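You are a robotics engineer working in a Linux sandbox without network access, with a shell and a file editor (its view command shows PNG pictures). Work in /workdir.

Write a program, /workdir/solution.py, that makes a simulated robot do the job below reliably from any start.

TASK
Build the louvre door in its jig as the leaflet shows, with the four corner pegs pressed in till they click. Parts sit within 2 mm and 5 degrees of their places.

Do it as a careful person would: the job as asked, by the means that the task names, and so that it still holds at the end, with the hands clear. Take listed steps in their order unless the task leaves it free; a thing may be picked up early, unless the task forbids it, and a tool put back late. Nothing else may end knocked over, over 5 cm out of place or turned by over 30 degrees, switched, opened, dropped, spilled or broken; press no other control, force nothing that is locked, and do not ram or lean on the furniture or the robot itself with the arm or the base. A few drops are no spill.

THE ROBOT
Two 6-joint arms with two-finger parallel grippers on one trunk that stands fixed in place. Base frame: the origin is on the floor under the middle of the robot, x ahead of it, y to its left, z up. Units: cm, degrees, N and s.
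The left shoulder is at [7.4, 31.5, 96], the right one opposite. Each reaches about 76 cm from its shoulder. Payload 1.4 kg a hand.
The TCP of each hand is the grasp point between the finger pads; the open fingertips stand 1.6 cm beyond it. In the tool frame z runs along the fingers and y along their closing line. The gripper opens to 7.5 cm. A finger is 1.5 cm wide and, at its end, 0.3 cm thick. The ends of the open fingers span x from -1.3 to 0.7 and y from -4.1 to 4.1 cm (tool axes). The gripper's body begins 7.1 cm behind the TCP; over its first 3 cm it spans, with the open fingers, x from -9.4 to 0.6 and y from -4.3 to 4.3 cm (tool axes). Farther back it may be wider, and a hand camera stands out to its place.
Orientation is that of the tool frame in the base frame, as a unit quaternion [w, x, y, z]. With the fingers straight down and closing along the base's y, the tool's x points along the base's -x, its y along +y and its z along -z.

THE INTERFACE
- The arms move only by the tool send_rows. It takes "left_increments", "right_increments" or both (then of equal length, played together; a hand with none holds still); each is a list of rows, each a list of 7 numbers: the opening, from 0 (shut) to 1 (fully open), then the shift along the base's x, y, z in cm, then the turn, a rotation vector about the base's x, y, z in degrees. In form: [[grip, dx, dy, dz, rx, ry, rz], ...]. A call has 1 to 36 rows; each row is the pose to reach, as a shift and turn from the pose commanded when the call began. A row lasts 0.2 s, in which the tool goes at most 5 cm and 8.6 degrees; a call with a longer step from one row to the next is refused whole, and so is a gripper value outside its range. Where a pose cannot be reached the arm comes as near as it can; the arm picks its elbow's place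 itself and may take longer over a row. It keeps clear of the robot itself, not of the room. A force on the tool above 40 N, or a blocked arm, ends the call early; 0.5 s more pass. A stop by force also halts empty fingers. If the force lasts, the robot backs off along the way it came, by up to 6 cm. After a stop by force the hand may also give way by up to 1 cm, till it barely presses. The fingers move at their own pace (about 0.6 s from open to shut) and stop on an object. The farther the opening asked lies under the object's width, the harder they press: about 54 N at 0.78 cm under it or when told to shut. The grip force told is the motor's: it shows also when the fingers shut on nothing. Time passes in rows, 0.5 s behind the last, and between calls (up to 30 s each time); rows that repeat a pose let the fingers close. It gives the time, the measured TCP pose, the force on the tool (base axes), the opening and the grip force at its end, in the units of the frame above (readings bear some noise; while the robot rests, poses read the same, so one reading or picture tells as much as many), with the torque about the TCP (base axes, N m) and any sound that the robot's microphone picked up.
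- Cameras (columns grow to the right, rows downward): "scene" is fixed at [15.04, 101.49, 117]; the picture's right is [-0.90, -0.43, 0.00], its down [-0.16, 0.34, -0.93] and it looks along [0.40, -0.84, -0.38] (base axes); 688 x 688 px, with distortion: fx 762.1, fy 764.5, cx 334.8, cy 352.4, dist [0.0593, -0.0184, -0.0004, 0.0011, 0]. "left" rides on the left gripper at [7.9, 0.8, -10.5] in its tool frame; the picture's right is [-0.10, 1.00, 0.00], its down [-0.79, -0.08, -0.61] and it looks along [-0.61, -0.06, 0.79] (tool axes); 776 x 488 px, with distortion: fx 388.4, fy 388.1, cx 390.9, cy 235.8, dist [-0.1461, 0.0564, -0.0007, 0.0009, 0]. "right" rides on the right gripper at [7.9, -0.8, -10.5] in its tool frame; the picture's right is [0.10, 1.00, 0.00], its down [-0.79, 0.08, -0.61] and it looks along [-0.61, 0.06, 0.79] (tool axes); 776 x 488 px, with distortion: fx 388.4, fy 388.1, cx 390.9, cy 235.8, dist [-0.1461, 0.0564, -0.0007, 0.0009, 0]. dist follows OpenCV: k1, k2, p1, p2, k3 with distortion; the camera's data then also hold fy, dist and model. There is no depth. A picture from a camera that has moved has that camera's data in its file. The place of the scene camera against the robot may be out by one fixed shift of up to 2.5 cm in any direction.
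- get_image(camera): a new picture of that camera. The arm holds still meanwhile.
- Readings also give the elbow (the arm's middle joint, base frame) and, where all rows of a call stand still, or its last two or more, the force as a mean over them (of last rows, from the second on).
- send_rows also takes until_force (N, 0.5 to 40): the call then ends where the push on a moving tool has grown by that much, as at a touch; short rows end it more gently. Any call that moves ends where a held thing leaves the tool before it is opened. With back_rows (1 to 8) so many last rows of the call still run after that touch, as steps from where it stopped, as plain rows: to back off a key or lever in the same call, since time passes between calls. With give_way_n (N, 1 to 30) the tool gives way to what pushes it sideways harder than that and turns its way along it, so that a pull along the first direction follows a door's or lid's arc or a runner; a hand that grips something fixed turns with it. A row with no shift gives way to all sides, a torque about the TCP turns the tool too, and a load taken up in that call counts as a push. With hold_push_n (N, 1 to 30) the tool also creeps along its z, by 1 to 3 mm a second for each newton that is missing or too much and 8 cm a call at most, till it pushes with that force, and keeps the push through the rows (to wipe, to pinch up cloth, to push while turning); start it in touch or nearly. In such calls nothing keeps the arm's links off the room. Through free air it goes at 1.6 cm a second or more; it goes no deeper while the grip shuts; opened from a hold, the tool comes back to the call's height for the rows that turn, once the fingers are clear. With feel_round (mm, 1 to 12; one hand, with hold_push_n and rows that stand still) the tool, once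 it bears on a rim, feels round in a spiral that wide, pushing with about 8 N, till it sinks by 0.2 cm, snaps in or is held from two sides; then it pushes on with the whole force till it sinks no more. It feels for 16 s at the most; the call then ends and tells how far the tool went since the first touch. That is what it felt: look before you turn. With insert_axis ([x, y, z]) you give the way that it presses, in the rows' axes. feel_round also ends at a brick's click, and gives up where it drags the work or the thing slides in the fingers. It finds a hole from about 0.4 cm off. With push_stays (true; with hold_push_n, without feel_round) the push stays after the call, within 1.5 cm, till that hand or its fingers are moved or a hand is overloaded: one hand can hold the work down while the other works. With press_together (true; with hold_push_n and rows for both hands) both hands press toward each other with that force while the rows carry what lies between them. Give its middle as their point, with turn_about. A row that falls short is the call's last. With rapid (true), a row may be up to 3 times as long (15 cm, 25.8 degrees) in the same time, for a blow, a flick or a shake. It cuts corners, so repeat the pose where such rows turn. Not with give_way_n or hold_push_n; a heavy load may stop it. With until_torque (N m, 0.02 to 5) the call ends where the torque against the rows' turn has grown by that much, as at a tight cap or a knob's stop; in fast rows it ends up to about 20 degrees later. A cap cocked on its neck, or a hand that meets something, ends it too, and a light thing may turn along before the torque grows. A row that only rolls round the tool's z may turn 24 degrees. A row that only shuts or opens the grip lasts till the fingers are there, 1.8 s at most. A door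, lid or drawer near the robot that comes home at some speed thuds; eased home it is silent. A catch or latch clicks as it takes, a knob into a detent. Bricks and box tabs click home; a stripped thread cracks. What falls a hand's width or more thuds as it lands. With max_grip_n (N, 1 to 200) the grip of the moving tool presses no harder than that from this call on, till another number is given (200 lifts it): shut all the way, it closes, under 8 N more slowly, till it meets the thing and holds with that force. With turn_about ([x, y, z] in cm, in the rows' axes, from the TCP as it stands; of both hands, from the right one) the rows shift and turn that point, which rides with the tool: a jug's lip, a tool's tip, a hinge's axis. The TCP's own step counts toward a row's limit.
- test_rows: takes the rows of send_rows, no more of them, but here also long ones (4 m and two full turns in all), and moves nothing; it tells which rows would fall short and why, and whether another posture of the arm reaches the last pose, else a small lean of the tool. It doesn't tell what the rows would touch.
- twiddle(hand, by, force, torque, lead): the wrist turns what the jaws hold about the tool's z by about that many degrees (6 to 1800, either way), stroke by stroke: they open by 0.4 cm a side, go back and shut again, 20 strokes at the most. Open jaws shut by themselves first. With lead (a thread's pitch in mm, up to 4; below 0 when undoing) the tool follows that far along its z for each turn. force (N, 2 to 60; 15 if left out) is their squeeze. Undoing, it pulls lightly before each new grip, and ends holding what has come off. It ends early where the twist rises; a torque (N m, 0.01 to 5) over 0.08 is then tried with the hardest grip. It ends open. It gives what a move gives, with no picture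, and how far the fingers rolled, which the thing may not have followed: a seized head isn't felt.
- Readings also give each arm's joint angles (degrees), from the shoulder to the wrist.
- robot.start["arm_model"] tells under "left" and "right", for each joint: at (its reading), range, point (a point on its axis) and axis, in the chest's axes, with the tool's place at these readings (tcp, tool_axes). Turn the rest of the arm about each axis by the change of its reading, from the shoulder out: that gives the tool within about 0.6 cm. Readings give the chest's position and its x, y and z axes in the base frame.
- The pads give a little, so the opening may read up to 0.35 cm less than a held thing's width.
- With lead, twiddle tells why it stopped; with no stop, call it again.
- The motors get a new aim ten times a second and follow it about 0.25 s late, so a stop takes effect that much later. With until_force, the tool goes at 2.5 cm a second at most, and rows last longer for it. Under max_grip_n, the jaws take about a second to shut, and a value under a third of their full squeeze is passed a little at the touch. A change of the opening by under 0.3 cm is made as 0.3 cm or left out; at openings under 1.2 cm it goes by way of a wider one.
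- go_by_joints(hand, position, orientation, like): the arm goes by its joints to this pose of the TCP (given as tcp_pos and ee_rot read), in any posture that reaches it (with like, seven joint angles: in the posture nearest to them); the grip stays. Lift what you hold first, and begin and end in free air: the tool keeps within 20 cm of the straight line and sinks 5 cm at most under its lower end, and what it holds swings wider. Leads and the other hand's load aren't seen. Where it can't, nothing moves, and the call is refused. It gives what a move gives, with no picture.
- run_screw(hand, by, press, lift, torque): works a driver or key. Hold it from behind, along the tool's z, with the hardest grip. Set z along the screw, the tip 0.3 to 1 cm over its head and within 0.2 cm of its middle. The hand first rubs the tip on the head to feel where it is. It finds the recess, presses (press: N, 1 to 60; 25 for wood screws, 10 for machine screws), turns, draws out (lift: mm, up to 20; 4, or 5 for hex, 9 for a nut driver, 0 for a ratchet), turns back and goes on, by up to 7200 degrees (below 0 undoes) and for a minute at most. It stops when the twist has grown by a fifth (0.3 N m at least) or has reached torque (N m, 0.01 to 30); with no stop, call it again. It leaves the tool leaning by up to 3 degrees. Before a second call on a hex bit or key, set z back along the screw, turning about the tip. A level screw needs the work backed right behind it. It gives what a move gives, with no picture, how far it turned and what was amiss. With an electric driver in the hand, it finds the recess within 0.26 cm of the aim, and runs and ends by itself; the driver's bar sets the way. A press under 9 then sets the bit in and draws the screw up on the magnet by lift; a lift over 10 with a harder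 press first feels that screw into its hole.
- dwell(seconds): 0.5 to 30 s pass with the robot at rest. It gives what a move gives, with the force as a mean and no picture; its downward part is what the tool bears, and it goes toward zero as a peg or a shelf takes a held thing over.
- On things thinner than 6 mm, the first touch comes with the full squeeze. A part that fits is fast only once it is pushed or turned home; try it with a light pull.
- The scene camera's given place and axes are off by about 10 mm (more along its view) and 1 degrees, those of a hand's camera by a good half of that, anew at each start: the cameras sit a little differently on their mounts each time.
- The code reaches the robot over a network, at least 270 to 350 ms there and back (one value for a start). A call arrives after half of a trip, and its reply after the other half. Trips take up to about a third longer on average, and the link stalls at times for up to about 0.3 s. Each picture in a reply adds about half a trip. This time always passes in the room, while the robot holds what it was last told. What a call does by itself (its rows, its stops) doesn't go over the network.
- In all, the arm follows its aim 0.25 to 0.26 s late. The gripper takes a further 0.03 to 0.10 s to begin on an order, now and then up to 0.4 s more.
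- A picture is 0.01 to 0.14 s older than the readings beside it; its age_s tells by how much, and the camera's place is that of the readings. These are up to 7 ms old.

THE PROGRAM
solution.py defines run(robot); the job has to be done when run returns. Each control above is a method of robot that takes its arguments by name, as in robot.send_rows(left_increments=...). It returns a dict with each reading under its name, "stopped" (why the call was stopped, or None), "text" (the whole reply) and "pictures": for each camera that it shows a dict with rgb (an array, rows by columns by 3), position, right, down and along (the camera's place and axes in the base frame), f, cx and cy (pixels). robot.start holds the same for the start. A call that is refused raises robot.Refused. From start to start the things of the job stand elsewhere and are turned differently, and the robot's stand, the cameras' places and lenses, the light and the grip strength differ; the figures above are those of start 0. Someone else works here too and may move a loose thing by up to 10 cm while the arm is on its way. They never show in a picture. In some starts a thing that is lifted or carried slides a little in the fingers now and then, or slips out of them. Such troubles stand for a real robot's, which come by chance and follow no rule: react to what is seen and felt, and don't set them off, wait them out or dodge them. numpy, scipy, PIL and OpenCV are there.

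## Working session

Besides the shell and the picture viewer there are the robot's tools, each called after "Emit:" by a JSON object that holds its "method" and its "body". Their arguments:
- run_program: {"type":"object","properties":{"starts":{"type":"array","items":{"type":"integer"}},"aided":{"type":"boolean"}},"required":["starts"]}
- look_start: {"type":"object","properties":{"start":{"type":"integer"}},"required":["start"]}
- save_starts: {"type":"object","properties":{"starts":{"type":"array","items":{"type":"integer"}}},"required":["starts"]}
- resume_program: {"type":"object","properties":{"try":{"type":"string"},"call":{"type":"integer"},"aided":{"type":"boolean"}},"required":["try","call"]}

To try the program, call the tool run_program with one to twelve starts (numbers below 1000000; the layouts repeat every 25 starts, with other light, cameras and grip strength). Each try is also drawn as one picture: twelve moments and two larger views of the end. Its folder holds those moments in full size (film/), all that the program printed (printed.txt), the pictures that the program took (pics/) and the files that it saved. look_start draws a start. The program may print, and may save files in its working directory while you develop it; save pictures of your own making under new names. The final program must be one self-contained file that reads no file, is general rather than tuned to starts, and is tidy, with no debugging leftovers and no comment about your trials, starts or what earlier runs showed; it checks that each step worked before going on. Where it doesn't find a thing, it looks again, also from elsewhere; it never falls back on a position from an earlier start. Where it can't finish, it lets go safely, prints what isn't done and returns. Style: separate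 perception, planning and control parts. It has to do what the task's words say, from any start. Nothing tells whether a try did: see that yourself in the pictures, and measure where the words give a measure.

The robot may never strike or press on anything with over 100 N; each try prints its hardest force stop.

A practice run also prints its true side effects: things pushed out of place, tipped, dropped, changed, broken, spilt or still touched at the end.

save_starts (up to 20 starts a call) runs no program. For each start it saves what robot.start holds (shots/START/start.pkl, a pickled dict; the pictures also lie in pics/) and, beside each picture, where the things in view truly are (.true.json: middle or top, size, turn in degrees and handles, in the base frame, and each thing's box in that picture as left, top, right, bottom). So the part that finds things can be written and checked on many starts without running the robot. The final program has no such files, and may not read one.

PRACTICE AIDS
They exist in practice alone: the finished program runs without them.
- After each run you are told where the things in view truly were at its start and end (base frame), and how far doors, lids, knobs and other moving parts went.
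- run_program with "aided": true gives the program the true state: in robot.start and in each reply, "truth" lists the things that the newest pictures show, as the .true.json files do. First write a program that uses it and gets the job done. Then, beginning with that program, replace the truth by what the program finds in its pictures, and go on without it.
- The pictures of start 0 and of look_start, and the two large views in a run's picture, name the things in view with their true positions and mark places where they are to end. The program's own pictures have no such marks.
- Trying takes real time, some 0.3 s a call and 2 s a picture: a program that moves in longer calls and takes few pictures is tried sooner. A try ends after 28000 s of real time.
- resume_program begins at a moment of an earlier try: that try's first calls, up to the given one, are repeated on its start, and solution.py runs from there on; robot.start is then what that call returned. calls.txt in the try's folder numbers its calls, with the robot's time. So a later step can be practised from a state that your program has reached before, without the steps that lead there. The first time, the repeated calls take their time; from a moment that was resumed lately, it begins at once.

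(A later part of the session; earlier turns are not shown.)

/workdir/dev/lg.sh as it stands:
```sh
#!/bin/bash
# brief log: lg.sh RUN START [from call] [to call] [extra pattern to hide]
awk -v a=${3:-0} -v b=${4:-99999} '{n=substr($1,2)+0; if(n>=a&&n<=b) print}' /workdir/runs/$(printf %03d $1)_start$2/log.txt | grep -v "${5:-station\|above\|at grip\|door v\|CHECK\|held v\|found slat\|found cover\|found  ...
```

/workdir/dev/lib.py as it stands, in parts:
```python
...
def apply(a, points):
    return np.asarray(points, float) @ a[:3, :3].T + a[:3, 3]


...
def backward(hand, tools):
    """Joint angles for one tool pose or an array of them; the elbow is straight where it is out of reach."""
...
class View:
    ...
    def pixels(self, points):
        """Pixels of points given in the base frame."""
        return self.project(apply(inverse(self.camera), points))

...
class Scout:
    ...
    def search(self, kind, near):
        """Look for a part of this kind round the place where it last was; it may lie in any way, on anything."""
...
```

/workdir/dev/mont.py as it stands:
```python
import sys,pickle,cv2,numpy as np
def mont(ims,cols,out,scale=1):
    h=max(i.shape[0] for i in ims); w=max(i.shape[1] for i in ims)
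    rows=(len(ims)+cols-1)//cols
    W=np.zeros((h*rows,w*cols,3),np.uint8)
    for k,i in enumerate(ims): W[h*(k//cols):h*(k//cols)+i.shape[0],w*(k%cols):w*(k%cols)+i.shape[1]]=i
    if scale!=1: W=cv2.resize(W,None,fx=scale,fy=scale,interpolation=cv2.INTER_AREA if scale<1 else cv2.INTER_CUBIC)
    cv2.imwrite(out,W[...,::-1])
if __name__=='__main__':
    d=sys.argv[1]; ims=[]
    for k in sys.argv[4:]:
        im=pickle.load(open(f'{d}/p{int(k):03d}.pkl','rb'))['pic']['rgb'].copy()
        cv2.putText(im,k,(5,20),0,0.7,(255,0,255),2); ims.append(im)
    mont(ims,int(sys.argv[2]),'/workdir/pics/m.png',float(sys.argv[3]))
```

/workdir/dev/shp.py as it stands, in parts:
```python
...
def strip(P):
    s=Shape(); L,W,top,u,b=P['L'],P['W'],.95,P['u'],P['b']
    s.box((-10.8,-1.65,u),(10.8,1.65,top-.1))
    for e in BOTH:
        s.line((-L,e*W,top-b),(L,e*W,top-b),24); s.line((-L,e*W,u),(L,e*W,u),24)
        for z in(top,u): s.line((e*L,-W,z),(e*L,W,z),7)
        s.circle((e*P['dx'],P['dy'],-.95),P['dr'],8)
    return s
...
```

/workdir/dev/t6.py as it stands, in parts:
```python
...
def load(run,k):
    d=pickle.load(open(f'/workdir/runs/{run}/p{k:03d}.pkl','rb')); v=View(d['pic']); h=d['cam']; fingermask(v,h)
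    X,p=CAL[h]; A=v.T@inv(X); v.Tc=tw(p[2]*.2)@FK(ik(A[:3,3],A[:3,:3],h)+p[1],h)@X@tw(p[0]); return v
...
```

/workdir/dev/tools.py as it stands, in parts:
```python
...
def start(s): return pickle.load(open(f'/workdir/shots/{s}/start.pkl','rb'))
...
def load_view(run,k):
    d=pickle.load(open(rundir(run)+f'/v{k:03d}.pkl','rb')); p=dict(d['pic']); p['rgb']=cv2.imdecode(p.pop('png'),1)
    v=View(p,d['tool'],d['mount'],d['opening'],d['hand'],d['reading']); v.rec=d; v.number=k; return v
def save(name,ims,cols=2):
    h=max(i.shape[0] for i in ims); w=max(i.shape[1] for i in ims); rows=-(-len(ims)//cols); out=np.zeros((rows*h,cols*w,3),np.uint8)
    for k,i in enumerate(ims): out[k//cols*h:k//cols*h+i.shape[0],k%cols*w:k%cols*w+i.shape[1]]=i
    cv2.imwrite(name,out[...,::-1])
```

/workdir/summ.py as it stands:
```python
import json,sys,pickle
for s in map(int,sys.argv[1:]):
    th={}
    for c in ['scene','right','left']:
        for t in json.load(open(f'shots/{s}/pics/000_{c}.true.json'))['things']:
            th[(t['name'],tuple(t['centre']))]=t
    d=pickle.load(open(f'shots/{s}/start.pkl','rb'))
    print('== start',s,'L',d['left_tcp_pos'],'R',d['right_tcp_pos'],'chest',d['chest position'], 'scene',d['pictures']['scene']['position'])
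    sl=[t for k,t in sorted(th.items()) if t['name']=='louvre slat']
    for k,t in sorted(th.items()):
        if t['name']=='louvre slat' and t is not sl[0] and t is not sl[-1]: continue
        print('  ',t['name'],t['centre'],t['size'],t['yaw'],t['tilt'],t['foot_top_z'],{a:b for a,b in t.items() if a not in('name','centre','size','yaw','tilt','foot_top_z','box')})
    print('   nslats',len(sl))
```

```bash
cd /workdir && for s in 126 127 129 130 131; do echo "--- $s"; grep -n "TROUBLE\|LOST\|FAILED\|STOP" runs/036_start$s/log.txt | cut -c1-170 | head -30; done; grep -h DEPTH runs/036_start*/log.txt | grep -v slat | awk '{print $3,$4,$5,$6,$7,$8}' | sort | tr '\n' ';'
```

```text
--- 126
180:[299] TROUBLE the far left peg does not go in
477:[710] TROUBLE the slat 6 does not go in
611:[869] TROUBLE the jig had to be found anew
638:[907] TROUBLE the right cover strip does not go in
--- 127
212:[397] LOST a peg was lost [ 37.77 -32.3   74.85]
253:[472] TROUBLE the far left peg does not go in
292:[520] LOST a peg was lost [ 62.87 -35.01  75.18]
338:[590] LOST a peg was lost [65.16 -9.63 75.13]
387:[666] LOST a peg was lost [ 61.92 -38.56  75.25]
585:[973] TROUBLE the slat 7 does not go in
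625:[1038] TROUBLE there is no slat in reach
627:[1046] TROUBLE there is no slat in reach
629:[1054] TROUBLE there is no slat in reach
631:[1062] TROUBLE there is no slat in reach
633:[1070] TROUBLE there is no slat in reach
638:[1080] LOST a slat was lost [48.48 49.47 76.14]
645:[1093] LOST a slat was lost [39.63 35.04 75.9 ]
652:[1108]    STOP 1108 stopped in row 3 (left hand): the held thing left the tool; the commanded pose is now the measured one
653:[1108] LOST a slat was lost [41.31 16.16 82.86]
660:[1122]    STOP 1122 stopped in row 3 (left hand): the held thing left the tool; the commanded pose is now the measured one
661:[1122] LOST a slat was lost [43.66 15.86 83.01]
668:[1134]    STOP 1134 stopped in row 4 (left hand): the held thing left the tool; the commanded pose is now the measured one
670:[1137] LOST a slat was lost [39.27 15.95 78.37]
681:[1162]    STOP 1162 stopped in row 4 (left hand): the held thing left the tool; the commanded pose is now the measured one
682:[1162] LOST a slat was lost [32.16 15.27 80.37]
688:[1175]    STOP 1175 stopped in row 1 (left hand): the force on the tool passed its limit at 45 N (the readings are from after the stop); the commanded pose is now the
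690:[1177] LOST a slat was lost [32.74 15.64 79.16]
712:[1226] TROUBLE the slat 9 does not go in
713:[1226] FAILED the slat 9 does not go in
--- 129
89:[149] TROUBLE the left stile does not sit right
231:[376] TROUBLE the far left peg does not go in
315:[501] TROUBLE the far right peg does not go in
407:[627] LOST a peg was lost [ 73.6  -26.21  74.95]
411:[657] TROUBLE there is no peg in reach
416:[689] TROUBLE there is no peg in reach
421:[721] TROUBLE there is no peg in reach
425:[749] TROUBLE there is no peg in reach
429:[777] TROUBLE there is no peg in reach
433:[805] TROUBLE there is no peg in reach
434:[805] FAILED there is no peg in reach
--- 130
--- 131
238:[356] LOST a peg was lost [ 44.14 -46.07  75.62]
601:[812] TROUBLE the right cover strip does not go in
far left peg -0.03 0.07 ;far left peg -0.2 -0.24 ;far left peg -0.22 -0.25 ;far left peg -0.27 -0.3 ;far left peg 0.26 0.19 ;far left peg 0.7 0.9 ;far left peg 0.71 0.72 ;far left peg 0.74 0.81 ;far left peg 0.75 0.9 ;far left peg 0.87 1.12 ;far left peg 1.01 1.11 ;far left peg 1.08 1.11 ;far left peg 1.13 1.23 ;far rail -0.01 -0.07  ;far rail -0.06 -0.01  ;far rail 0.0 0.09  ;far rail 0.15 0.17  ;far rail 0.32 0.16  ;far rail 1.87 1.83  ;far right peg -0.09 -0.09 ;far right peg -0.1 -0.02 ;far right peg -0.25 -0.24 ;far right peg -0.26 -0.27 ;far right peg 0.13 0.42 ;far right peg 0.58 0.48 ;far right peg 0.61 0.57 ;far right peg 0.68 0.82 ;far right peg 0.69 0.63 ;far right peg 0.76 0.66 ;left cover strip 0.12 0.22 ;left cover strip 0.14 0.31 ;left cover strip 0.34 0.4 ;left stile 0.05 0.05  ;left stile 0.05 0.06  ;left stile 0.07 0.03  ;left stile 0.09 0.12  ;left stile 0.13 0.08  ;left stile 0.4 0.33  ;near left peg -0.16 -0.06 ;near left peg -0.24 -0.21 ;near left peg -0.32 -0.25 ;near left peg 0.04 0.22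 ;near left peg 0.19 0.19 ;near rail -0.0 -0.03  ;near rail -0.04 0.04  ;near rail -0.14 -0.01  ;near rail 0.05 0.07  ;near rail 0.15 0.24  ;near right peg -0.04 -0.09 ;near right peg -0.19 -0.21 ;near right peg -0.2 -0.24 ;near right peg -0.24 -0.06 ;right cover strip 0.18 0.32 ;right cover strip 0.38 0.41 ;right cover strip 0.39 0.44 ;right cover strip 0.48 0.63 ;right cover strip 0.54 0.61 ;right cover strip 0.56 0.57 ;right cover strip 1.15 1.28 ;right stile 0.01 0.06  ;right stile 0.03 -0.0  ;right stile 0.08 0.08  ;right stile 0.09 0.18  ;right stile 0.2 0.37  ;
```

```bash
cd /workdir && dev/lg.sh 36 129 | tail -50; python3 summ.py 129 2>/dev/null | head -30
```

```text
[576] == near left peg left cost 3.3 to seat [35.23 -0.87 77.39] roll 0 held [-0.34 0. 1.9 ] [ 0.71 -0. -0.71]
[579] either 45 0.87 45 0.87 gain 0 [ 0.27 0. 0.03 0. 0.02 -0.01]
[579] part v135 45 0.87 [ 0.19 0.01 -0.01 0.01 0.08 -0.01]
[590] either 20 1.00 19 0.95 gain -2 [-0.12 0. -0.04 0.01 -0.4 0.02]
[598] strained v138 n=136 s=0.90 [ 0.03 0.11 -0.03 -0.09 -0.26 0.12]
[598] DEPTH near left peg -0.32 -0.25
[602] in seat [(24, 0.77)]
[602] RESULT near left peg v139 (24, 0.77, ([ 0.45, -0.01, 0.02, -0.01, 0.47, -0.28]), (-0.31))
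[608] press 3.3 [-0.04 -0.04 -0.18] [-1.3, 0.8, -0.5]
[609] press 1.7 [-0.07 -0.04 -0.29] [-0.2, 0.8, 5.5]
[610] press 4.3 [-0.18 0.07 -0.4 ] [-0.6, 0.3, 7.4]
[611] press 7.0 [-0.18 0.07 -0.79] [-1.2, 0.0, 8.4]
[612] press 7.9 [-0.16 0.08 -0.83] [-0.7, -0.1, 10.5]
[613] press 11.0 [-0.18 0.06 -1.09] [-1.0, -0.8, 11.6]
[614] NOTE 614 heard snap
[614] press 12.7 [-0.15 0.05 -1.24] [-0.7, 1.4, 13.6]
[617] in seat [(28, 0.8)]
[617] RESULT near left peg v141 (28, 0.8, ([ 1.7 , -0.01, -0.01, -0.01, -0.05, -0.33]), (-0.32))
[617] == near right peg right cost 25.9 to rest [ 73.5 -26.2 74.96] roll -24 held [0.19 0.19 1.86] [-0.8 0.39 0.45]
[620] either 32 0.56 32 0.56 gain 0 [ 0.02 -0.12 -0.02 -0.01 -0.45 1.04]
[620] part v142 32 0.56 [ 0.01 -0.11 -0.02 -0.02 -0.44 1.03]
[625] width 0.00
[627] LOST a peg was lost [ 73.6 -26.21 74.95]
[633] found peg [ 75.66 -26.32 75.08] yaw 77 tilt 5 share 0.85
[657] peg? [ 75.69 -26.65 75.07] 0.75 3 69 -> [ 75.88 -26.45 74.9 ] 0.84 2 [156, 157]
[657] found peg [ 75.88 -26.45 74.9 ] yaw 78 tilt 5 share 0.84
[657] TROUBLE there is no peg in reach
[681] peg? [ 76.24 -26.51 74.76] 0.8 3 79 -> [ 76.2 -26.38 74.81] 0.89 2 [168, 169]
[685] peg? [ 75.08 -27.31 75.45] 0.69 2 59 -> [ 75.05 -27.29 75.52] 0.6 1 [170, 171]
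[689] peg? [ 76.12 -42.86 75.22] 0.47 3 10 -> [ 76.09 -43.28 75.22] 0.31 1 [172, 173]
[689] found peg [ 76.2 -26.38 74.81] yaw 81 tilt 2 share 0.89
[689] TROUBLE there is no peg in reach
[713] peg? [ 76.41 -26.67 74.81] 0.79 2 78 -> [ 76.2 -26.4 74.81] 0.91 2 [184, 185]
[717] peg? [ 27.03 -11.67 74.38] 0.46 2 2 -> [ 26.87 -11.43 74.21] 0.43 2 [186, 187]
[721] peg? [ 72.71 -20.11 75.18] 0.42 3 -6 -> [ 72.59 -20.15 75.34] 0.57 2 [188, 189]
[721] found peg [ 76.2 -26.4 74.81] yaw 81 tilt 1 share 0.91
[721] TROUBLE there is no peg in reach
[745] peg? [ 76.12 -26.51 74.82] 0.85 3 79 -> [ 76.14 -26.38 74.82] 0.88 2 [200, 201]
[749] peg? [ 75.15 -27.16 75.37] 0.7 2 60 -> [ 75.25 -27.26 75.46] 0.52 1 [202, 203]
[749] found peg [ 76.14 -26.38 74.82] yaw 81 tilt 2 share 0.88
[749] TROUBLE there is no peg in reach
[773] peg? [ 75.87 -26.68 74.98] 0.76 3 70 -> [ 75.92 -26.42 74.84] 0.84 2 [214, 215]
[777] peg? [ 72.57 -20.1 75.33] 0.48 3 12 -> [ 72.5 -20.2 75.47] 0.66 2 [216, 217]
[777] found peg [ 75.92 -26.42 74.84] yaw 79 tilt 6 share 0.84
[777] TROUBLE there is no peg in reach
[801] peg? [ 75.97 -26.71 74.96] 0.76 3 71 -> [ 76. -26.41 74.86] 0.85 2 [228, 229]
[805] peg? [ 72.59 -20.13 75.31] 0.49 4 14 -> [ 72.55 -20.13 75.38] 0.54 2 [230, 231]
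[805] found peg [ 76. -26.41 74.86] yaw 80 tilt 4 share 0.85
[805] TROUBLE there is no peg in reach
[805] FAILED there is no peg in reach
```

```bash
cd /workdir && python3 - <<'E'
import glob,re,collections
d=collections.defaultdict(list)
for f in sorted(glob.glob('runs/*/log.txt')):
    s=int(re.search(r'start(\d+)',f)[1]); p=[]
    for l in open(f):
        m=re.search(r'found peg \[(.*?)\] yaw (-?\d+)',l)
        if m: p.append('(%.0f,%.0f,%.1f|%s)'%(*map(float,m[1].split()),m[2]))
        if len(p)==4: break
    if len(p)>=4: d[s%25].append((s,' '.join(p)))
for k in sorted(d):
    for e in d[k][-2:]: print(k,*e)
E
grep -n "class PegShape" -A32 src/b_shapes.py; grep -n "FINGER_\|^TRAY_TOP\|^BENCH\|^JIG_FLOOR\|PANEL =" src/b_shapes.py | head; cat dev/t34.py
```

```text
1 76 (45,-37,74.5|134) (36,-35,75.0|17) (54,-37,74.9|2) (58,-22,75.7|4)
1 126 (45,-37,74.5|135) (36,-35,75.0|18) (58,-23,75.8|4) (54,-37,74.9|-0)
2 52 (31,-24,75.5|24) (62,-35,75.3|27) (65,-9,75.1|60) (38,-33,74.8|2)
2 127 (62,-35,75.2|25) (31,-24,75.8|27) (38,-32,74.9|3) (65,-10,75.1|61)
4 79 (74,-25,74.9|85) (36,-41,75.7|147) (54,-47,74.8|103) (36,-47,75.1|143)
4 129 (36,-41,75.5|147) (74,-26,75.0|78) (54,-47,74.9|101) (35,-47,74.8|144)
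5 55 (64,-36,76.0|17) (51,-48,75.1|-1) (43,-52,75.5|84) (50,-53,74.8|125)
5 130 (63,-36,75.7|17) (43,-52,75.2|84) (51,-48,75.2|-1) (50,-53,75.0|125)
6 131 (44,-46,75.4|45) (44,-46,75.6|45) (55,-24,74.7|49) (31,-44,75.0|104)
7 57 (47,-36,75.0|89) (34,-31,75.2|112) (61,-26,75.4|109) (30,-25,74.9|4)
8 83 (48,-23,75.9|8) (25,-36,74.7|65) (38,-35,74.6|75) (18,-27,75.7|14)
8 108 (49,-23,76.0|8) (18,-27,75.8|15) (38,-36,74.6|75) (25,-36,74.5|65)
9 84 (31,-36,75.9|79) (27,-33,75.9|110) (59,-21,75.6|151) (44,-48,75.1|126)
10 60 (23,-26,75.3|14) (53,-31,76.1|19) (54,-26,75.9|165) (23,-42,75.1|171)
11 61 (48,-36,74.6|135) (37,-37,75.3|146) (60,-30,75.4|160) (61,-18,75.0|92)
12 12 (21,-18,75.2|79) (21,-25,75.2|17) (37,-37,74.8|22) (20,-36,74.6|12)
13 88 (39,-41,76.0|111) (33,-38,74.7|84) (48,-47,74.8|4) (48,-47,75.6|4)
13 113 (38,-41,76.1|111) (33,-37,75.0|86) (48,-46,75.0|6) (47,-34,75.5|70)
14 89 (55,-36,76.0|146) (27,-45,76.0|-0) (56,-33,75.8|133) (36,-49,75.1|74)
14 114 (27,-45,76.0|0) (55,-36,75.9|145) (56,-33,75.9|133) (37,-49,75.2|73)
17 42 (46,-20,75.5|71) (42,-35,74.6|-4) (35,-37,74.5|-2) (25,-35,74.9|123)
20 45 (53,-30,76.2|16) (24,-34,75.7|5) (31,9,77.4|-92) (31,6,77.3|59)
20 45 (24,-34,76.0|5) (53,-30,76.2|16) (38,-42,74.8|172) (22,-42,75.3|149)
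42:class PegShape(Shape):
43-    """A chamfered cylinder, whose outline depends on where it is seen from."""
44-
45-    RADIUS, HALF, CHAMFER = 0.49, 1.5, 0.11
46-
47-    def __init__(self):
48-        super().__init__()
49-        self.box((-self.HALF, -0.33, -0.33), (self.HALF, 0.33, 0.33))
50-
51-    def edges(self, eye):
52-        outline, shoulder = Shape(), self.HALF - self.CHAMFER
53-        facing, graze = np.arctan2(eye[2], eye[1]), np.arccos(min(self.RADIUS / np.hypot(eye[1], eye[2]), 1))
54-        angles = facing + np.arange(20) * np.pi / 10
55-        radial = np.c_[0 * angles, np.cos(angles), np.sin(angles)]
56-        for end in BOTH:
57-            flank = self.RADIUS * np.array([0, np.cos(facing + end * graze), np.sin(facing + end * graze)])
58-            outline.line(flank - (shoulder, 0, 0), flank + (shoulder, 0, 0), 10)
59-            axial = np.array([end, 0, 0])
60-            for reach, radius, face in ((shoulder, self.RADIUS, radial), (self.HALF, self.RADIUS - self.CHAMFER, axial)):
61-                ring = reach * axial + radius * radial
62-                seen = (((eye - ring) * face).sum(1) > 0) != (((eye - ring) * (radial + axial)).sum(1) > 0)
63-                seen |= face is axial and eye @ axial > 0.55 * np.linalg.norm(eye)
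64-                outline.add_edges(ring[seen], np.cross([1, 0, 0], radial[seen]))
65-        return outline.points, outline.tangents
66-
67-
68-def jig_shape():
69-    """The origin is the middle of the jig's floor; x points away from the red corners."""
70-    shape, length, width, depth = Shape(), 16.1, 13.3, JIG_FLOOR - BENCH
71-    shape.box((-length, -width, -depth), (length, width, 0))
72-    shape.box((-10.75, -7.75, 0), (10.75, 7.75, PANEL))
73-    for e in BOTH:
74-        for x, y, z, count in ((length, width, 0, 24), (length, width, -depth, 20), (10.75, 7.75, PANEL, 12)):
7:BENCH, TRAY_TOP, JIG_FLOOR = 74.0, 74.9, 76.6
177:FINGER_TIP, FINGER_FRONT, FINGER_REAR = 1.6, 0.6, -0.72
179:FINGER_SECTIONS = [(1.6, -0.72, 0.28), (-1.1, -3.0, 0.75), (-5.0, -6.4, 2.4), (-6.1, -9.4, 2.4)]
186:        rings = [np.array([(x, side * (opening / 2 + y), z) for x in (FINGER_FRONT, rear) for y in (0, thick)])
187:                 for z, rear, thick in FINGER_SECTIONS]
201:        front, tip = at(FINGER_FRONT, 0, FINGER_TIP), at(FINGER_FRONT, 0.278, FINGER_TIP)
202:        knee, rear = at(FINGER_FRONT, 0.753, -1.1), at(-0.726, 0, FINGER_TIP)
205:        shape.line(knee, at(FINGER_FRONT, 1.96, -4.0), 14)
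210:            shape.line(at(FINGER_FRONT, 0.5, -6.094), at(FINGER_FRONT, 2.2, -6.094), 8)
from tools import *
import lib
exec(open('/workdir/dev/hooks.py').read().split("VIEWS=[0]")[0],lib.__dict__)
src=open('/workdir/dev/hooks.py').read(); exec('KINDS='+src.split('KINDS=')[1],lib.__dict__)
class R: pass
def job_of(run,s,ck=None):
    d=f'/workdir/runs/{run:03d}_start{s}'
    if ck is None: ck=max(int(p.split('ck')[-1][:-4]) for p in glob.glob(d+'/ck*.pkl'))
    return lib.restore(R(),f'{d}/ck{ck}.pkl')
def show(p): return p and f"{p.hand} {p.cost:.1f} {not p.seat and p.target[:2,3]} roll {p.roll} {p.held[:3,3]} {p.held[:3,0]}"
if __name__=='__main__':
  for s in (45,46,38):
    j=job_of(22,s); sc=j.scene
    for seat in sc.seats[:4]:
        if seat.taken is not None: seat.note(seat.taken)
    print(s,'jig',sc.jig[:3,3],heading(sc.jig))
    for seat in sc.steps[2]: seat.taken=None
    for p in sc.known(PEG):
        print('  peg',p.pose[:3,3],p.pose[:3,0],round(p.share,2))
        for seat in sc.steps[2]:
            print('     ',seat.name,show(plan_to_seat(sc,p,seat)),'|',show(plan_to_rest(sc,p,seat)))
```

```bash
cd /workdir && dev/lg.sh 36 129 300 575 | grep -v "press \|either\|in seat" | head -90
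```

```text
[302] peg? [ 75.33 -42.31 75.92] 0.5 3 17 -> [ 75.33 -42.31 75.92] 0.12 0 [79, 80]
[306] peg? [57.84 -7.66 74.81] 0.37 1 -3 -> [57.84 -7.66 74.81] -0.0 0 [81, 82]
[306] found peg [ 35.65 -40.9 75.54] yaw 147 tilt 2 share 0.91
[306] found peg [ 73.5 -26.2 74.96] yaw 78 tilt 3 share 0.84
[306] found peg [ 53.51 -46.71 74.86] yaw 101 tilt 2 share 0.70
[306] found peg [ 35.47 -47.23 74.8 ] yaw 144 tilt 1 share 0.59
[306] == far left peg right cost 9.4 to rest [ 35.47 -47.23 74.8 ] roll 0 held [0.03 0. 1.2 ] [ 1. -0. 0.09]
[308] part v83 29 0.74 [ 0.05 0.04 0.02 0.01 -2.3 0.44]
[329] laid v86 (32, 0.8, ([-0.28, 0.14, 0.08, 0. , 0.04, 0.28]))
[329] found peg [35.14 -0.37 77.36] yaw -31 tilt 0 share 0.78
[329] == far left peg left cost 3.6 to seat [35.14 -0.37 77.36] roll 0 held [-0.34 -0. 1.89] [-0.71 -0. 0.71]
[333] part v87 51 0.85 [-0.2 -0.17 0.09 -0.08 -0.35 0.29]
[350] strained v90 n=112 s=0.87 [ 0.02 -0.08 -0.08 -0.25 0.04 0.13]
[350] DEPTH far left peg 1.01 1.11
[364] strained v93 n=112 s=0.86 [ 0.03 -0.04 -0.03 -0.28 -0. 0.15]
[364] DEPTH far left peg 1.08 1.11
[376] laid v96 (41, 0.85, ([ 0.26, -0.35, 0.08, -0.02, -0.01, 0.44]))
[376] found peg [34.9 -0.8 77.45] yaw -30 tilt 0 share 0.84
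[376] TROUBLE the far left peg does not go in
[376] == far left peg left cost 2.9 to seat [34.9 -0.8 77.45] roll 0 held [-0.34 0. 1.9 ] [-0.71 0. 0.71]
[378] part v97 42 0.81 [ 0.02 -0.04 0.1 -0.04 -0.05 -0.05]
[393] strained v100 n=112 s=0.86 [ 0.03 -0.03 -0.06 -0.27 -0.05 0.13]
[393] DEPTH far left peg 1.13 1.23
[409] strained v103 n=110 s=0.86 [ 0.07 -0.06 -0.12 -0.18 -0.19 0.15]
[409] DEPTH far left peg -0.22 -0.25
[413] RESULT far left peg v104 (24, 0.77, ([ 0.73, -0.02, 0.1 , 0.16, 0.49, 0.46]), (-0.29))
[430] NOTE 430 heard snap
[433] RESULT far left peg v106 (27, 0.82, ([ 1.72, -0.02, 0.07, 0.16, 0.22, 0.46]), (-0.29))
[433] == far right peg right cost 9.6 to rest [ 53.51 -46.71 74.86] roll 0 held [-0.39 0. 1.39] [ 0. 1. -0.]
[436] part v107 25 0.66 [ 0.07 -0.03 -0.08 -0. -1.73 0.28]
[454] laid v110 (33, 0.87, ([-0.01, -0.16, 0.02, -0. , 0.05, 0.21]))
[454] found peg [35.39 -0.74 77.34] yaw 59 tilt 10 share 0.87
[454] == far right peg right cost 3.8 to seat [35.39 -0.74 77.34] roll 0 held [-0.34 -0. 1.9 ] [-0.71 0. 0.71]
[456] part v111 35 0.81 [-0.05 0.17 0.1 0.01 -0.32 -0.14]
[473] strained v114 n=107 s=0.96 [-0.03 -0.06 0.02 -0.17 -0.3 -0.04]
[473] DEPTH far right peg 0.61 0.57
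[488] strained v117 n=103 s=0.92 [-0.07 0. 0.03 -0.06 -0.28 -0. ]
[488] DEPTH far right peg 0.58 0.48
[501] laid v120 (39, 0.78, ([ 0.15, 0.14, 0.02, -0.01, -0.08, -0.48]))
[501] found peg [35.19 -0.52 77.47] yaw 58 tilt 10 share 0.78
[501] TROUBLE the far right peg does not go in
[501] == far right peg right cost 2.7 to seat [35.19 -0.52 77.47] roll 0 held [-0.34 -0. 1.9 ] [-0.71 -0. 0.71]
[503] part v121 40 0.67 [ 0.05 0.07 0.04 0.01 -0.01 0.06]
[519] strained v124 n=105 s=0.91 [ 0.04 -0.08 0.01 -0.02 -0.29 -0.14]
[519] DEPTH far right peg 0.69 0.63
[531] strained v127 n=104 s=0.93 [-0.12 0.02 0.02 -0.07 -0.44 0.05]
[531] DEPTH far right peg -0.25 -0.24
[535] RESULT far right peg v128 (22, 0.71, ([ 0.46, 0.01, 0.03, -0.03, 0.11, -0.29]), (-0.33))
[553] NOTE 553 heard snap
[556] RESULT far right peg v130 (25, 0.71, ([ 1.69, -0.04, 0.04, -0.03, -0.02, -0. ]), (-0.31))
[556] == near left peg right cost 11.6 to rest [ 35.65 -40.9 75.54] roll 0 held [-0.07 0. 1.32] [ 0.97 -0. -0.26]
[558] part v131 41 0.75 [ 0.1 -0.07 0.08 -0.03 0.24 0.12]
```

```bash
cd /workdir && for s in 126 127 129 130 131; do echo "--- $s"; python3 - $s <<'E'
import re,sys,numpy as np
np.set_printoptions(precision=2,suppress=True,linewidth=200,floatmode='fixed',sign=' ')
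cur=None;att=[]
for l in open(f'runs/036_start{sys.argv[1]}/log.txt'):
    if '] == ' in l: cur=l.split('== ')[1].split(' cost')[0]
    if cur and 'peg' in cur:
        if 'held v' in l: held=l.split('held ')[1].strip()
        if 'above ' in l or 'station' in l:
            v=np.array(re.findall(r'-?\d+\.\d*',l.split(']',1)[1]),float)
            if 'above' in l: att.append([l.split()[0]+cur,[],held])
            att[-1][1].append(v)
        if 'DEPTH' in l: att[-1].append('D '+' '.join(l.split()[-2:]))
for a in att:
    s=np.array(a[1])
    print(a[0],'h',-s[1:,0],'x',s[1:,2],'y',s[1:,1],a[3],re.sub(' +',' ',a[2]))
E
done
```

```text
--- 126
[267]far left peg left h [ 0.79  0.79  0.77  0.69  0.68] x [ 0.05  0.37  0.18 -0.05 -0.05] y [-0.02  0.43  0.24  0.08  0.09] D 0.74 0.81 v79 n=15 s=0.75 [ 0.06 0.04 0.07 0.01 0.19 -0.14]
[281]far left peg left h [ 0.81  0.82  0.81  0.76  0.72] x [ 0.13  0.28  0.22 -0.01 -0.02] y [-0.11  0.34  0.25  0.06 -0.04] D 0.75 0.9 v82 n=16 s=0.76 [ 0.02 0. -0. 0. 0.03 -0.05]
[311]far left peg left h [ 0.80  0.52  0.37 -0.02 -0.07] x [-0.01  0.21  0.07 -0.05 -0.08] y [ 0.03  0.62  0.34  0.05 -0.01] D -0.03 0.07 v89 n=18 s=0.90 [-0.01 0.01 -0.01 0.02 0.08 -0.13]
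[371]far right peg left h [ 0.46  0.45  0.04 -0.47 -0.53] x [ 0.07  0.39  0.04 -0.07 -0.11] y [ 0.11  0.37  0.14  0.12  0.02] D -0.26 -0.27 v100 n=17 s=0.85 [-0.08 0.01 0.08 0.02 -0.21 -0.02]
[434]near left peg left h [ 0.51  0.39  0.00 -0.33 -0.35] x [ 0.13  0.19 -0.05 -0.11 -0.12] y [-0.10 -0.60 -0.53 -0.20 -0.22] D -0.16 -0.06 v111 n=17 s=0.81 [ 0.05 -0. 0.06 -0. 0.46 0.01]
[492]near right peg left h [ 0.62  0.52  0.09 -0.36 -0.42] x [-0.00 -0.28 -0.38 -0.25 -0.22] y [-0.16 -0.61 -0.30 -0.01  0.01] D -0.2 -0.24 v122 n=21 s=1.00 [ 0.03 0.03 -0.05 0. 0.32 0.17]
--- 127
[440]far left peg left h [ 0.85  0.84  0.84  0.71  0.67] x [ 0.16  0.47  0.34  0.04  0.03] y [ 0.13  0.73  0.44  0.28  0.24] D 0.7 0.9 v100 n=15 s=0.88 [-0.05 -0.02 0.02 0. -0.24 -0.12]
[454]far left peg left h [ 0.86  0.82  0.86  0.88  0.83] x [ 0.21  0.49  0.33  0.41  0.42] y [ 0.08  0.66  0.39  0.21  0.14] D 0.87 1.12 v103 n=15 s=0.83 [-0.02 0. -0. -0. -0.11 -0. ]
[484]far left peg left h [ 0.94  0.55  0.47 -0.32 -0.43] x [ 0.03  0.31  0.10  0.03 -0.01] y [ 0.28  0.87  0.42  0.12  0.04] D -0.2 -0.24 v110 n=13 s=0.68 [ 0.05 0.09 -0.12 -0.01 -0.18 -0.11]
[559]far right peg left h [ 1.28  0.86  0.80  0.18  0.11] x [ 0.26  0.78  0.19 -0.29 -0.27] y [ 0.13  0.64  0.38  0.33  0.26] D 0.13 0.42 v125 n=13 s=0.72 [ 0.05 0.03 -0.05 -0. -0.08 -0.05]
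[631]near left peg left h [ 0.54  0.45  0.38  0.02 -0.14] x [ 0.30  0.38  0.47  0.47  0.45] y [-0.29 -0.66 -0.41 -0.02  0.06] D 0.04 0.22 v140 n=18 s=0.95 [-0.03 -0. -0.13 -0. 0.24 0.03]
[706]near right peg left h [ 0.99  0.58  0.52 -0.10 -0.33] x [-0.02 -0.45 -0.22 -0.06  0.05] y [-0.23 -0.85 -0.57 -0.16 -0.11] D -0.24 -0.06 v155 n=18 s=0.95 [-0.11 -0.18 -0.15 -0. 0.02 -0.05]
--- 129
[344]far left peg left h [ 1.02  1.07  1.04  1.09  1.04] x [ 0.10  0.37  0.23  0.52  0.46] y [-0.03  0.26  0.16  0.07 -0.09] D 1.01 1.11 v89 n=13 s=0.72 [0.03 0.01 0.03 0.01 0.14 0.01]
[358]far left peg left h [ 1.12  1.08  1.13  1.13  1.12] x [ 0.12  0.34  0.39  0.53  0.52] y [-0.02  0.19  0.06 -0.12 -0.04] D 1.08 1.11 v92 n=15 s=0.79 [ 0. 0. -0. 0. 0.01 -0.01]
[387]far left peg left h [ 1.12  1.12  1.16  1.16  1.18] x [ 0.11  0.25  0.21  0.49  0.45] y [-0.00  0.23  0.09  0.09 -0.05] D 1.13 1.23 v99 n=13 s=0.72 [-0.01 0.01 -0.07 0. 0.28 0.05]
[403]far left peg left h [ 1.18  1.17  0.66  0.06 -0.36] x [ 0.08  0.36  0.17 -0.03 -0.11] y [-0.05  0.35  0.42  0.06  0.00] D -0.22 -0.25 v102 n=15 s=0.83 [-0.01 0.01 -0. 0.01 -0.17 -0. ]
[467]far right peg right h [ 0.67  0.70  0.73  0.62  0.60] x [ 0.18  0.51  0.44  0.17  0.12] y [ 0.01 -0.23 -0.26 -0.14 -0.08] D 0.61 0.57 v113 n=20 s=1.00 [-0.04 -0.02 -0.11 0. 0.31 -0.13]
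[482]far right peg right h [ 0.77  0.74  0.71  0.64  0.60] x [-0.00  0.56  0.37  0.09  0.05] y [ 0.10 -0.29 -0.25 -0.03 -0.02] D 0.58 0.48 v116 n=20 s=1.00 [ 0.01 -0. -0.01 -0. 0.1 -0.04]
[513]far right peg right h [ 0.76  0.81  0.73  0.70  0.69] x [ 0.06  0.71  0.44  0.21  0.17] y [-0.04 -0.42 -0.25 -0.12 -0.06] D 0.69 0.63 v123 n=19 s=0.95 [-0.05 -0.03 -0.14 -0. 0.36 -0.14]
[525]far right peg right h [ 0.68  0.36  0.14 -0.30 -0.42] x [ 0.09  0.51  0.26 -0.00 -0.04] y [-0.10 -0.55 -0.39 -0.10 -0.05] D -0.25 -0.24 v126 n=19 s=0.95 [ 0.02 -0. -0.01 0. 0.15 -0.07]
[592]near left peg left h [ 0.59  0.36  0.17 -0.31 -0.32] x [-0.00 -0.09 -0.04  0.06  0.05] y [-0.23 -0.55 -0.27  0.05  0.03] D -0.32 -0.25 v137 n=20 s=1.00 [-0.02 0. -0.02 0. -0.28 0.05]
--- 130
[279]far left peg left h [ 0.85  0.85  0.77  0.76  0.71] x [ 0.15  0.17 -0.01 -0.04 -0.03] y [-0.23 -0.57 -0.57 -0.34 -0.26] D 0.71 0.72 v75 n=18 s=0.86 [ 0.02 0.01 0.01 0.01 0.22 -0.03]
[293]far left peg left h [ 0.79  0.69  0.27  0.23  0.19] x [-0.05 -0.02 -0.14 -0.11 -0.09] y [-0.16 -0.75 -0.51 -0.25 -0.18] D 0.26 0.19 v78 n=19 s=0.86 [-0.03 0.01 -0. 0.02 -0.08 -0.08]
[355]far right peg right h [ 0.75  0.78  0.74  0.79  0.71] x [ 0.07  0.05  0.00  0.02  0.01] y [ 0.08  0.73  0.41  0.22  0.15] D 0.68 0.82 v89 n=16 s=0.76 [ 0.02 0. -0.1 0. -0.36 0. ]
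[367]far right peg right h [ 0.76  0.70  0.24 -0.07 -0.14] x [-0.04 -0.02 -0.11 -0.10 -0.03] y [ 0.18  0.76  0.36  0.19  0.01] D -0.1 -0.02 v92 n=16 s=0.76 [-0.02 -0. -0.01 0. -0.17 0.02]
[429]near left peg left h [ 0.54  0.27  0.02 -0.25 -0.27] x [ 0.04 -0.25 -0.19 -0.06 -0.06] y [-0.07 -0.54 -0.27  0.01  0.00] D -0.24 -0.21 v103 n=20 s=1.00 [-0.03 0.01 0.02 0.01 -0.24 0.11]
[486]near right peg right h [ 0.53  0.25  0.14 -0.21 -0.26] x [-0.05 -0.18 -0.13 -0.13 -0.13] y [ 0.23  0.62  0.40  0.18  0.08] D -0.19 -0.21 v114 n=19 s=0.90 [-0.04 0.01 -0.11 0.01 0.36 -0.03]
--- 131
[258]far left peg left h [ 0.75  0.80  0.36 -0.31 -0.49] x [ 0.13  0.31  0.07 -0.07 -0.14] y [ 0.13  0.36  0.33  0.11  0.03] D -0.27 -0.3 v77 n=18 s=0.95 [ 0.01 0. 0. 0. -0.04 0.07]
[318]far right peg right h [ 0.86  0.86  0.89  0.82  0.79] x [ 0.06  0.58  0.35  0.10  0.09] y [ 0.06 -0.33 -0.18 -0.09 -0.08] D 0.76 0.66 v88 n=17 s=0.85 [-0.01 0. -0.06 0. 0.43 -0.01]
[330]far right peg right h [ 0.83  0.55  0.35 -0.01 -0.06] x [ 0.07  0.49  0.24  0.05 -0.01] y [-0.01 -0.42 -0.29 -0.05  0.01] D -0.09 -0.09 v91 n=18 s=0.90 [ 0.01 -0. -0.01 -0. 0.16 -0.02]
[392]near left peg left h [ 0.59  0.36  0.35  0.25  0.20] x [-0.22 -0.29 -0.30 -0.18 -0.22] y [-0.32 -0.65 -0.64 -0.27 -0.31] D 0.19 0.19 v106 n=18 s=1.00 [ 0.01 -0.01 -0.03 -0.01 -0.21 0.03]
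[449]near right peg right h [ 0.82  0.65  0.63 -0.11 -0.13] x [ 0.10 -0.15 -0.19 -0.19 -0.23] y [ 0.14  0.68  0.45  0.15  0.15] D -0.04 -0.09 v117 n=19 s=0.90 [ 0.01 -0.01 -0.08 -0.01 -0.35 -0.03]
```

```bash
cd /workdir && cat dev/t46.py && sed -n 1,60p dev/tools.py
```

```text
from t34 import *
# run:start:view:x:y:z  -> picture with the expected place marked
ims=[]
for a in sys.argv[1:]:
    r,s,k,*p=a.split(':'); v=load_view((int(r),int(s)),int(k)); i=v.rgb.copy(); cv2.putText(i,':'.join((r,s,k)),(5,480),0,.7,(255,0,255),2)
    if p: cv2.circle(i,tuple(v.pixels(np.array(p,float)).round().astype(int)),3,(0,255,255),-1)
    ims.append(i[:, 90:690])
save('/tmp/a.png',ims,3)
import sys,pickle,glob,json,time
sys.path.insert(0,'/workdir/dev')
from lib import *
import lib
from mont import mont
np.set_printoptions(precision=2,suppress=True,linewidth=200)
def q2R(q): return Rotation.from_quat([q[1],q[2],q[3],q[0]]).as_matrix()
def start(s): return pickle.load(open(f'/workdir/shots/{s}/start.pkl','rb'))
def given_mount(st,h): return inverse(pose(st[h+'_tcp_pos'],q2R(st[h+'_ee_rot'])))@picture_pose(st['pictures'][h])
def draw(v,shape,T,fit=None,z=1,im=None,others=None,gamma=1,col=(0,0,255)):
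    if im is None:
        im=v.rgb if gamma==1 else (255*(v.rgb/255.)**gamma).astype(np.uint8)
        im=cv2.resize(im,None,fx=z,fy=z,interpolation=cv2.INTER_CUBIC)
    seen,pts,px,al=visible_edges(v,shape,T,others)
    hit=dict(zip(fit.seen,fit.hits)) if fit is not None else None
    for i,p,t,fr in zip(seen,(px+.5)*z-.5,al*max(2,z),v.free[v.indices(px)]):
        if not fr: continue
        c=col if hit is None or hit.get(i,False) else (255,0,255)
        cv2.line(im,tuple(((p-t)*16).astype(int)),tuple(((p+t)*16).astype(int)),c,1,cv2.LINE_AA,4)
    return im
def fit_params(items,P,keys,reach=3,iters=6,verbose=True):
    """items: dicts with view, build(P), pose, guess, cov, others."""
    for it in range(iters):
        H=np.eye(len(keys))*2.;b=np.zeros(len(keys))
        for d in items:
            v=d['view'];S=d['build'](P)
            f=refine_pose(v,S,d['pose'],d['guess'],d['cov'],d.get('others'),(reach,)); d['pose']=T=f.pose; d['fit']=f
            seen,pts,px,al=visible_edges(v,S,T,d.get('others')); k=v.free[v.indices(px)]; seen,pts,px,al=seen[k],pts[k],px[k],al[k]
            if len(seen)<6: continue
            n,off,st=edge_peaks(v,px,al,reach); ap=np.sqrt(st)*np.exp(-.5*(off/(reach*.5))**2); j=ap.argmax(1); r=np.arange(len(j)); e=off[r,j]
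            w=(ap[r,j]>1e-3)/(1+(e/(reach/3))**2)**2
            eye=(inverse(T)@v.camera)[:3,3]
            Jp=np.stack([((v.pixels(apply(T@from_twist(s),pts))-px)*n).sum(1) for s in np.eye(6)*.01],1)/.01
            Jm=np.stack([((v.pixels(apply(T,d['build']({**P,k:P[k]+.01}).edges(eye)[0][seen]))-px)*n).sum(1) for k in keys],1)/.01
            K0=np.linalg.inv(d['cov']); A=Jp.T@(Jp*w[:,None])+K0; B=Jp.T@(Jm*w[:,None]); K=np.linalg.solve(A,B)
            H+=Jm.T@(Jm*w[:,None])-B.T@K; b+=Jm.T@(w*e)-K.T@(Jp.T@(w*e)-K0@to_twist(inverse(d['guess'])@T))
        for k,x in zip(keys,np.linalg.solve(H,b)): P[k]+=float(x)
    if verbose: print({k:round(P[k],3) for k in keys},'share',np.mean([d['fit'].share for d in items]).round(2))

def fit_groups(groups,P,keys,reach=3,iters=6,prior=2.):
    """groups: dicts with pose, guess, cov, looks=[(view, build, others)]"""
    n=len(keys)
    for it in range(iters):
        H=np.eye(n)*prior;b=np.zeros(n);back=[];res=[]
        for g in groups:
            T=g['pose'];K0=np.linalg.inv(g['cov']);A=K0.copy();B=np.zeros((6,n));a=-K0@to_twist(inverse(g['guess'])@T)
            for v,build,others in g['looks']:
                S=build(P); seen,pts,px,al=visible_edges(v,S,T,others); k=v.free[v.indices(px)]; seen,pts,px,al=seen[k],pts[k],px[k],al[k]
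                if len(seen)<6: continue
                nn,off,st=edge_peaks(v,px,al,reach); ap=np.sqrt(st)*np.exp(-.5*(off/(reach*.5))**2); j=ap.argmax(1); r=np.arange(len(j)); e=off[r,j]
                ok=ap[r,j]>1e-3; w=ok/(1+(e/(reach/3))**2)**2; res.append(np.where(ok,e,9))
                eye=(inverse(T)@v.camera)[:3,3]
                Jp=np.stack([((v.pixels(apply(T@from_twist(s),pts))-px)*nn).sum(1) for s in np.eye(6)*.01],1)/.01
                Jm=np.stack([((v.pixels(apply(T,build({**P,k:P[k]+.01}).edges(eye)[0][seen]))-px)*nn).sum(1) for k in keys],1)/.01 if n else np.zeros((len(e),0))
                A+=Jp.T@(Jp*w[:,None]);B+=Jp.T@(Jm*w[:,None]);a+=Jp.T@(w*e);H+=Jm.T@(Jm*w[:,None]);b+=Jm.T@(w*e)
            K=np.linalg.solve(A,B);H-=B.T@K;b-=K.T@a;back.append((np.linalg.solve(A,a),K))
        d=np.linalg.solve(H,b)
        for k,x in zip(keys,d): P[k]+=float(x)
        for g,(x,K) in zip(groups,back): g['pose']=g['pose']@from_twist(x-K@d)
    e=np.concatenate(res); sd=np.sqrt(np.diag(np.linalg.inv(H)))
```

```bash
cd /workdir && cat > dev/t60.py <<'E'
from t34 import *
# run:start:view -> zoom round the fingertips
ims=[]
for a in sys.argv[1:]:
    r,s,k=a.split(':'); v=load_view((int(r),int(s)),int(k))
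    c=v.pixels(apply(v.tool,np.array([0,0,2.0]))).round().astype(int)
    i=v.rgb[max(0,c[1]-110):c[1]+70,c[0]-90:c[0]+90]; i=cv2.resize(i,None,fx=3,fy=3,interpolation=cv2.INTER_CUBIC); cv2.putText(i,a,(5,20),0,.7,(255,0,255),2)
    ims.append(i)
save('/tmp/a.png',ims,3)
E
cd dev && python3 t60.py 36:129:90 36:129:100 36:129:103 36:126:80 36:127:101 36:131:89
```

```text
(no output)
```

View /tmp/a.png

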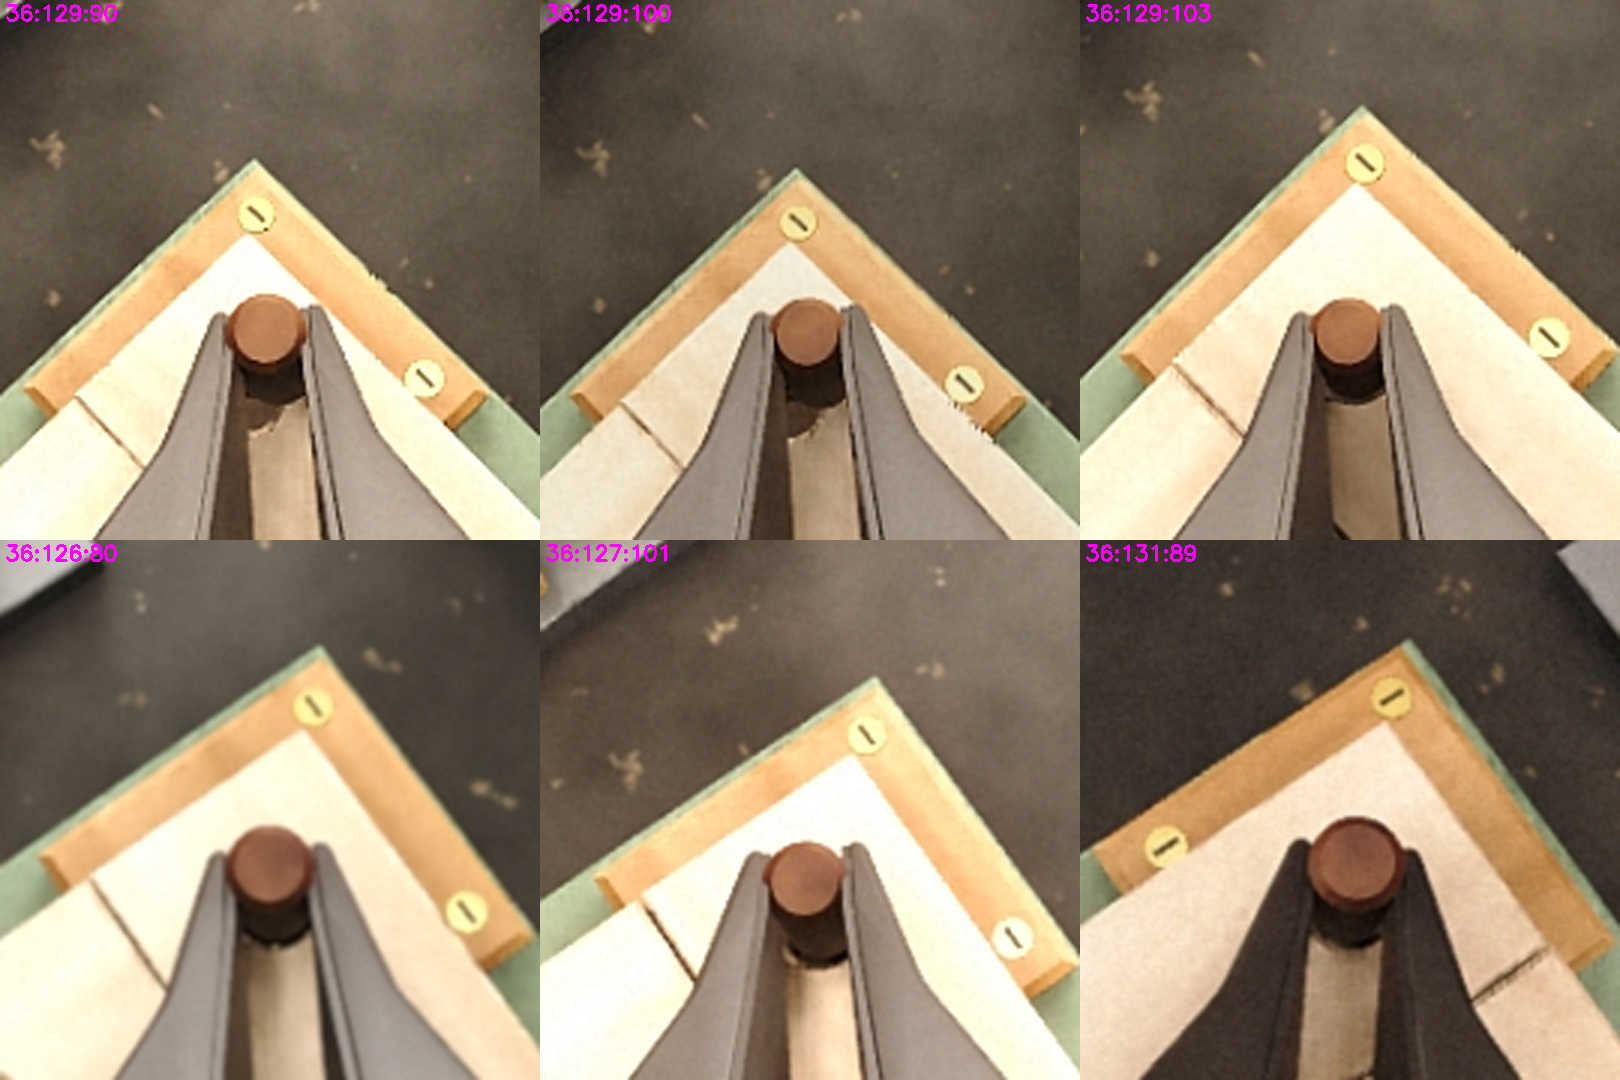

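```bash
cd /workdir/dev && cat > /tmp/q.py <<'E'
from t34 import *
for a in "36:129:89 36:129:90 36:129:100 36:129:103 36:129:113 36:129:114 36:126:79 36:126:80 36:127:100 36:127:101 36:131:88 36:131:89 36:130:75 36:130:76 36:130:89 36:130:90 36:131:106 36:131:107".split():
    r,s,k=a.split(':'); d=pickle.load(open(f'/workdir/runs/{int(r):03d}_start{s}/v{int(k):03d}.pkl','rb'))
    print(a,d['hand'],backward(d['hand'],d['reading']).round(1),d['tool'][:3,3],d['tool'][:3,2])
E
cp /tmp/q.py q.py && python3 q.py; sed -n '340,352p' ../runs/036_start129/calls.txt; grep -A9 "^\[339\]" ../runs/036_start129/log.txt | head -20; grep "^\[34[0-9]\]" ../runs/036_start129/log.txt
```

```text
36:129:89 left [ 31.2  57.   60.4  62.4 112.3 -99.9] [54.05 11.54 83.99] [ 0.27  0.31 -0.91]
36:129:90 left [ 36.7  62.   66.2  50.6 134.4 -94.8] [54.14 10.9  82.43] [ 0.49  0.54 -0.69]
36:129:100 left [ 36.7  61.8  66.   51.2 134.6 -95. ] [54.18 10.94 82.78] [ 0.49  0.54 -0.69]
36:129:103 left [ 36.6  62.3  67.5  50.2 132.8 -95.6] [53.69 11.08 81.27] [ 0.46  0.53 -0.71]
36:129:113 right [ 38.7  57.2  58.5  57.5 112.9 -98.1] [53.74 -6.82 84.22] [ 0.31 -0.27 -0.91]
36:129:114 right [ 44.2  60.4  68.5  43.4 134.1 -94.4] [53.02 -6.54 82.15] [ 0.53 -0.46 -0.71]
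36:126:79 left [ 21.8  48.1  74.7  51.1 114.9 -98.8] [53.96 23.09 84.38] [ 0.19  0.35 -0.92]
36:126:80 left [ 27.6  53.7  82.3  37.9 137.1 -94.2] [53.67 22.92 82.13] [ 0.36  0.62 -0.7 ]
36:127:100 left [ 19.5  48.3  74.6  48.9 113.8 -98.3] [54.9  26.11 84.01] [ 0.16  0.37 -0.91]
36:127:101 left [ 25.2  53.2  82.3  36.6 135.7 -92.8] [54.48 25.93 82.26] [ 0.31  0.65 -0.7 ]
36:131:88 right [ 43.1  52.4  67.9  54.3 115.  -97.5] [49.55 -5.03 83.95] [ 0.31 -0.26 -0.91]
36:131:89 right [ 48.7  58.2  72.9  45.  136.3 -92.1] [49.15 -4.94 82.01] [ 0.54 -0.46 -0.71]
36:130:75 left [ 11.8  53.4  67.2  52.2  66.3 102.5] [53.45  9.61 83.74] [ 0.02 -0.4  -0.92]
36:130:76 left [ 6.4 58.1 75.2 38.  44.6 98.9] [53.29  9.94 81.79] [ 0.01 -0.71 -0.7 ]
36:130:89 right [  9.6  54.3  66.   55.1  66.1 103.3] [ 53.35 -11.02  83.42] [-0.01  0.4  -0.92]
36:130:90 right [ 4.2 59.6 71.3 44.3 44.8 98.4] [ 53.58 -11.44  81.86] [-0.    0.7  -0.71]
36:131:106 left [ 12.7   1.8 145.1  32.1  63.2  95.4] [24.42 14.28 84.63] [-0.07 -0.4  -0.91]
36:131:107 left [  0.5  23.2 146.   20.6  41.7  79.3] [24.46 14.61 81.96] [-0.13 -0.71 -0.69]
340 617.0 s get_image
341 618.3 s send_rows
342 618.7 s get_image
343 620.8 s send_rows
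344 621.9 s send_rows
345 623.6 s send_rows
346 625.1 s send_rows
347 627.8 s send_rows
348 630.5 s send_rows
349 631.9 s send_rows
350 632.2 s get_image
351 634.8 s send_rows
352 636.7 s send_rows
[342]       either 13 0.72 13 0.72 gain 0 [0.04 0.01 0.03 0.02 0.29 0.  ]
[342]     held v89 n=13 s=0.72 [0.03 0.01 0.03 0.01 0.14 0.01] 
[342]     door v89 n=301 s=0.87 [ 0.03 -0.08  0.02  0.19  0.14  0.01]
[344]    above   [ -1.3    0.02   0.06  -0.17  12.92 -15.49]
[345]    station [ -1.02  -0.03   0.1   -0.19  12.53 -15.2 ]
[346]    station [ -1.07   0.26   0.37   0.16  12.97 -14.94]
[347]    station [-1.04  0.16  0.23  0.43  6.18 -6.66]
[348]    station [-1.09  0.07  0.52 -0.05 -1.76  0.95]
[349]    station [-1.04 -0.09  0.46 -0.02 -2.18  1.14]
```

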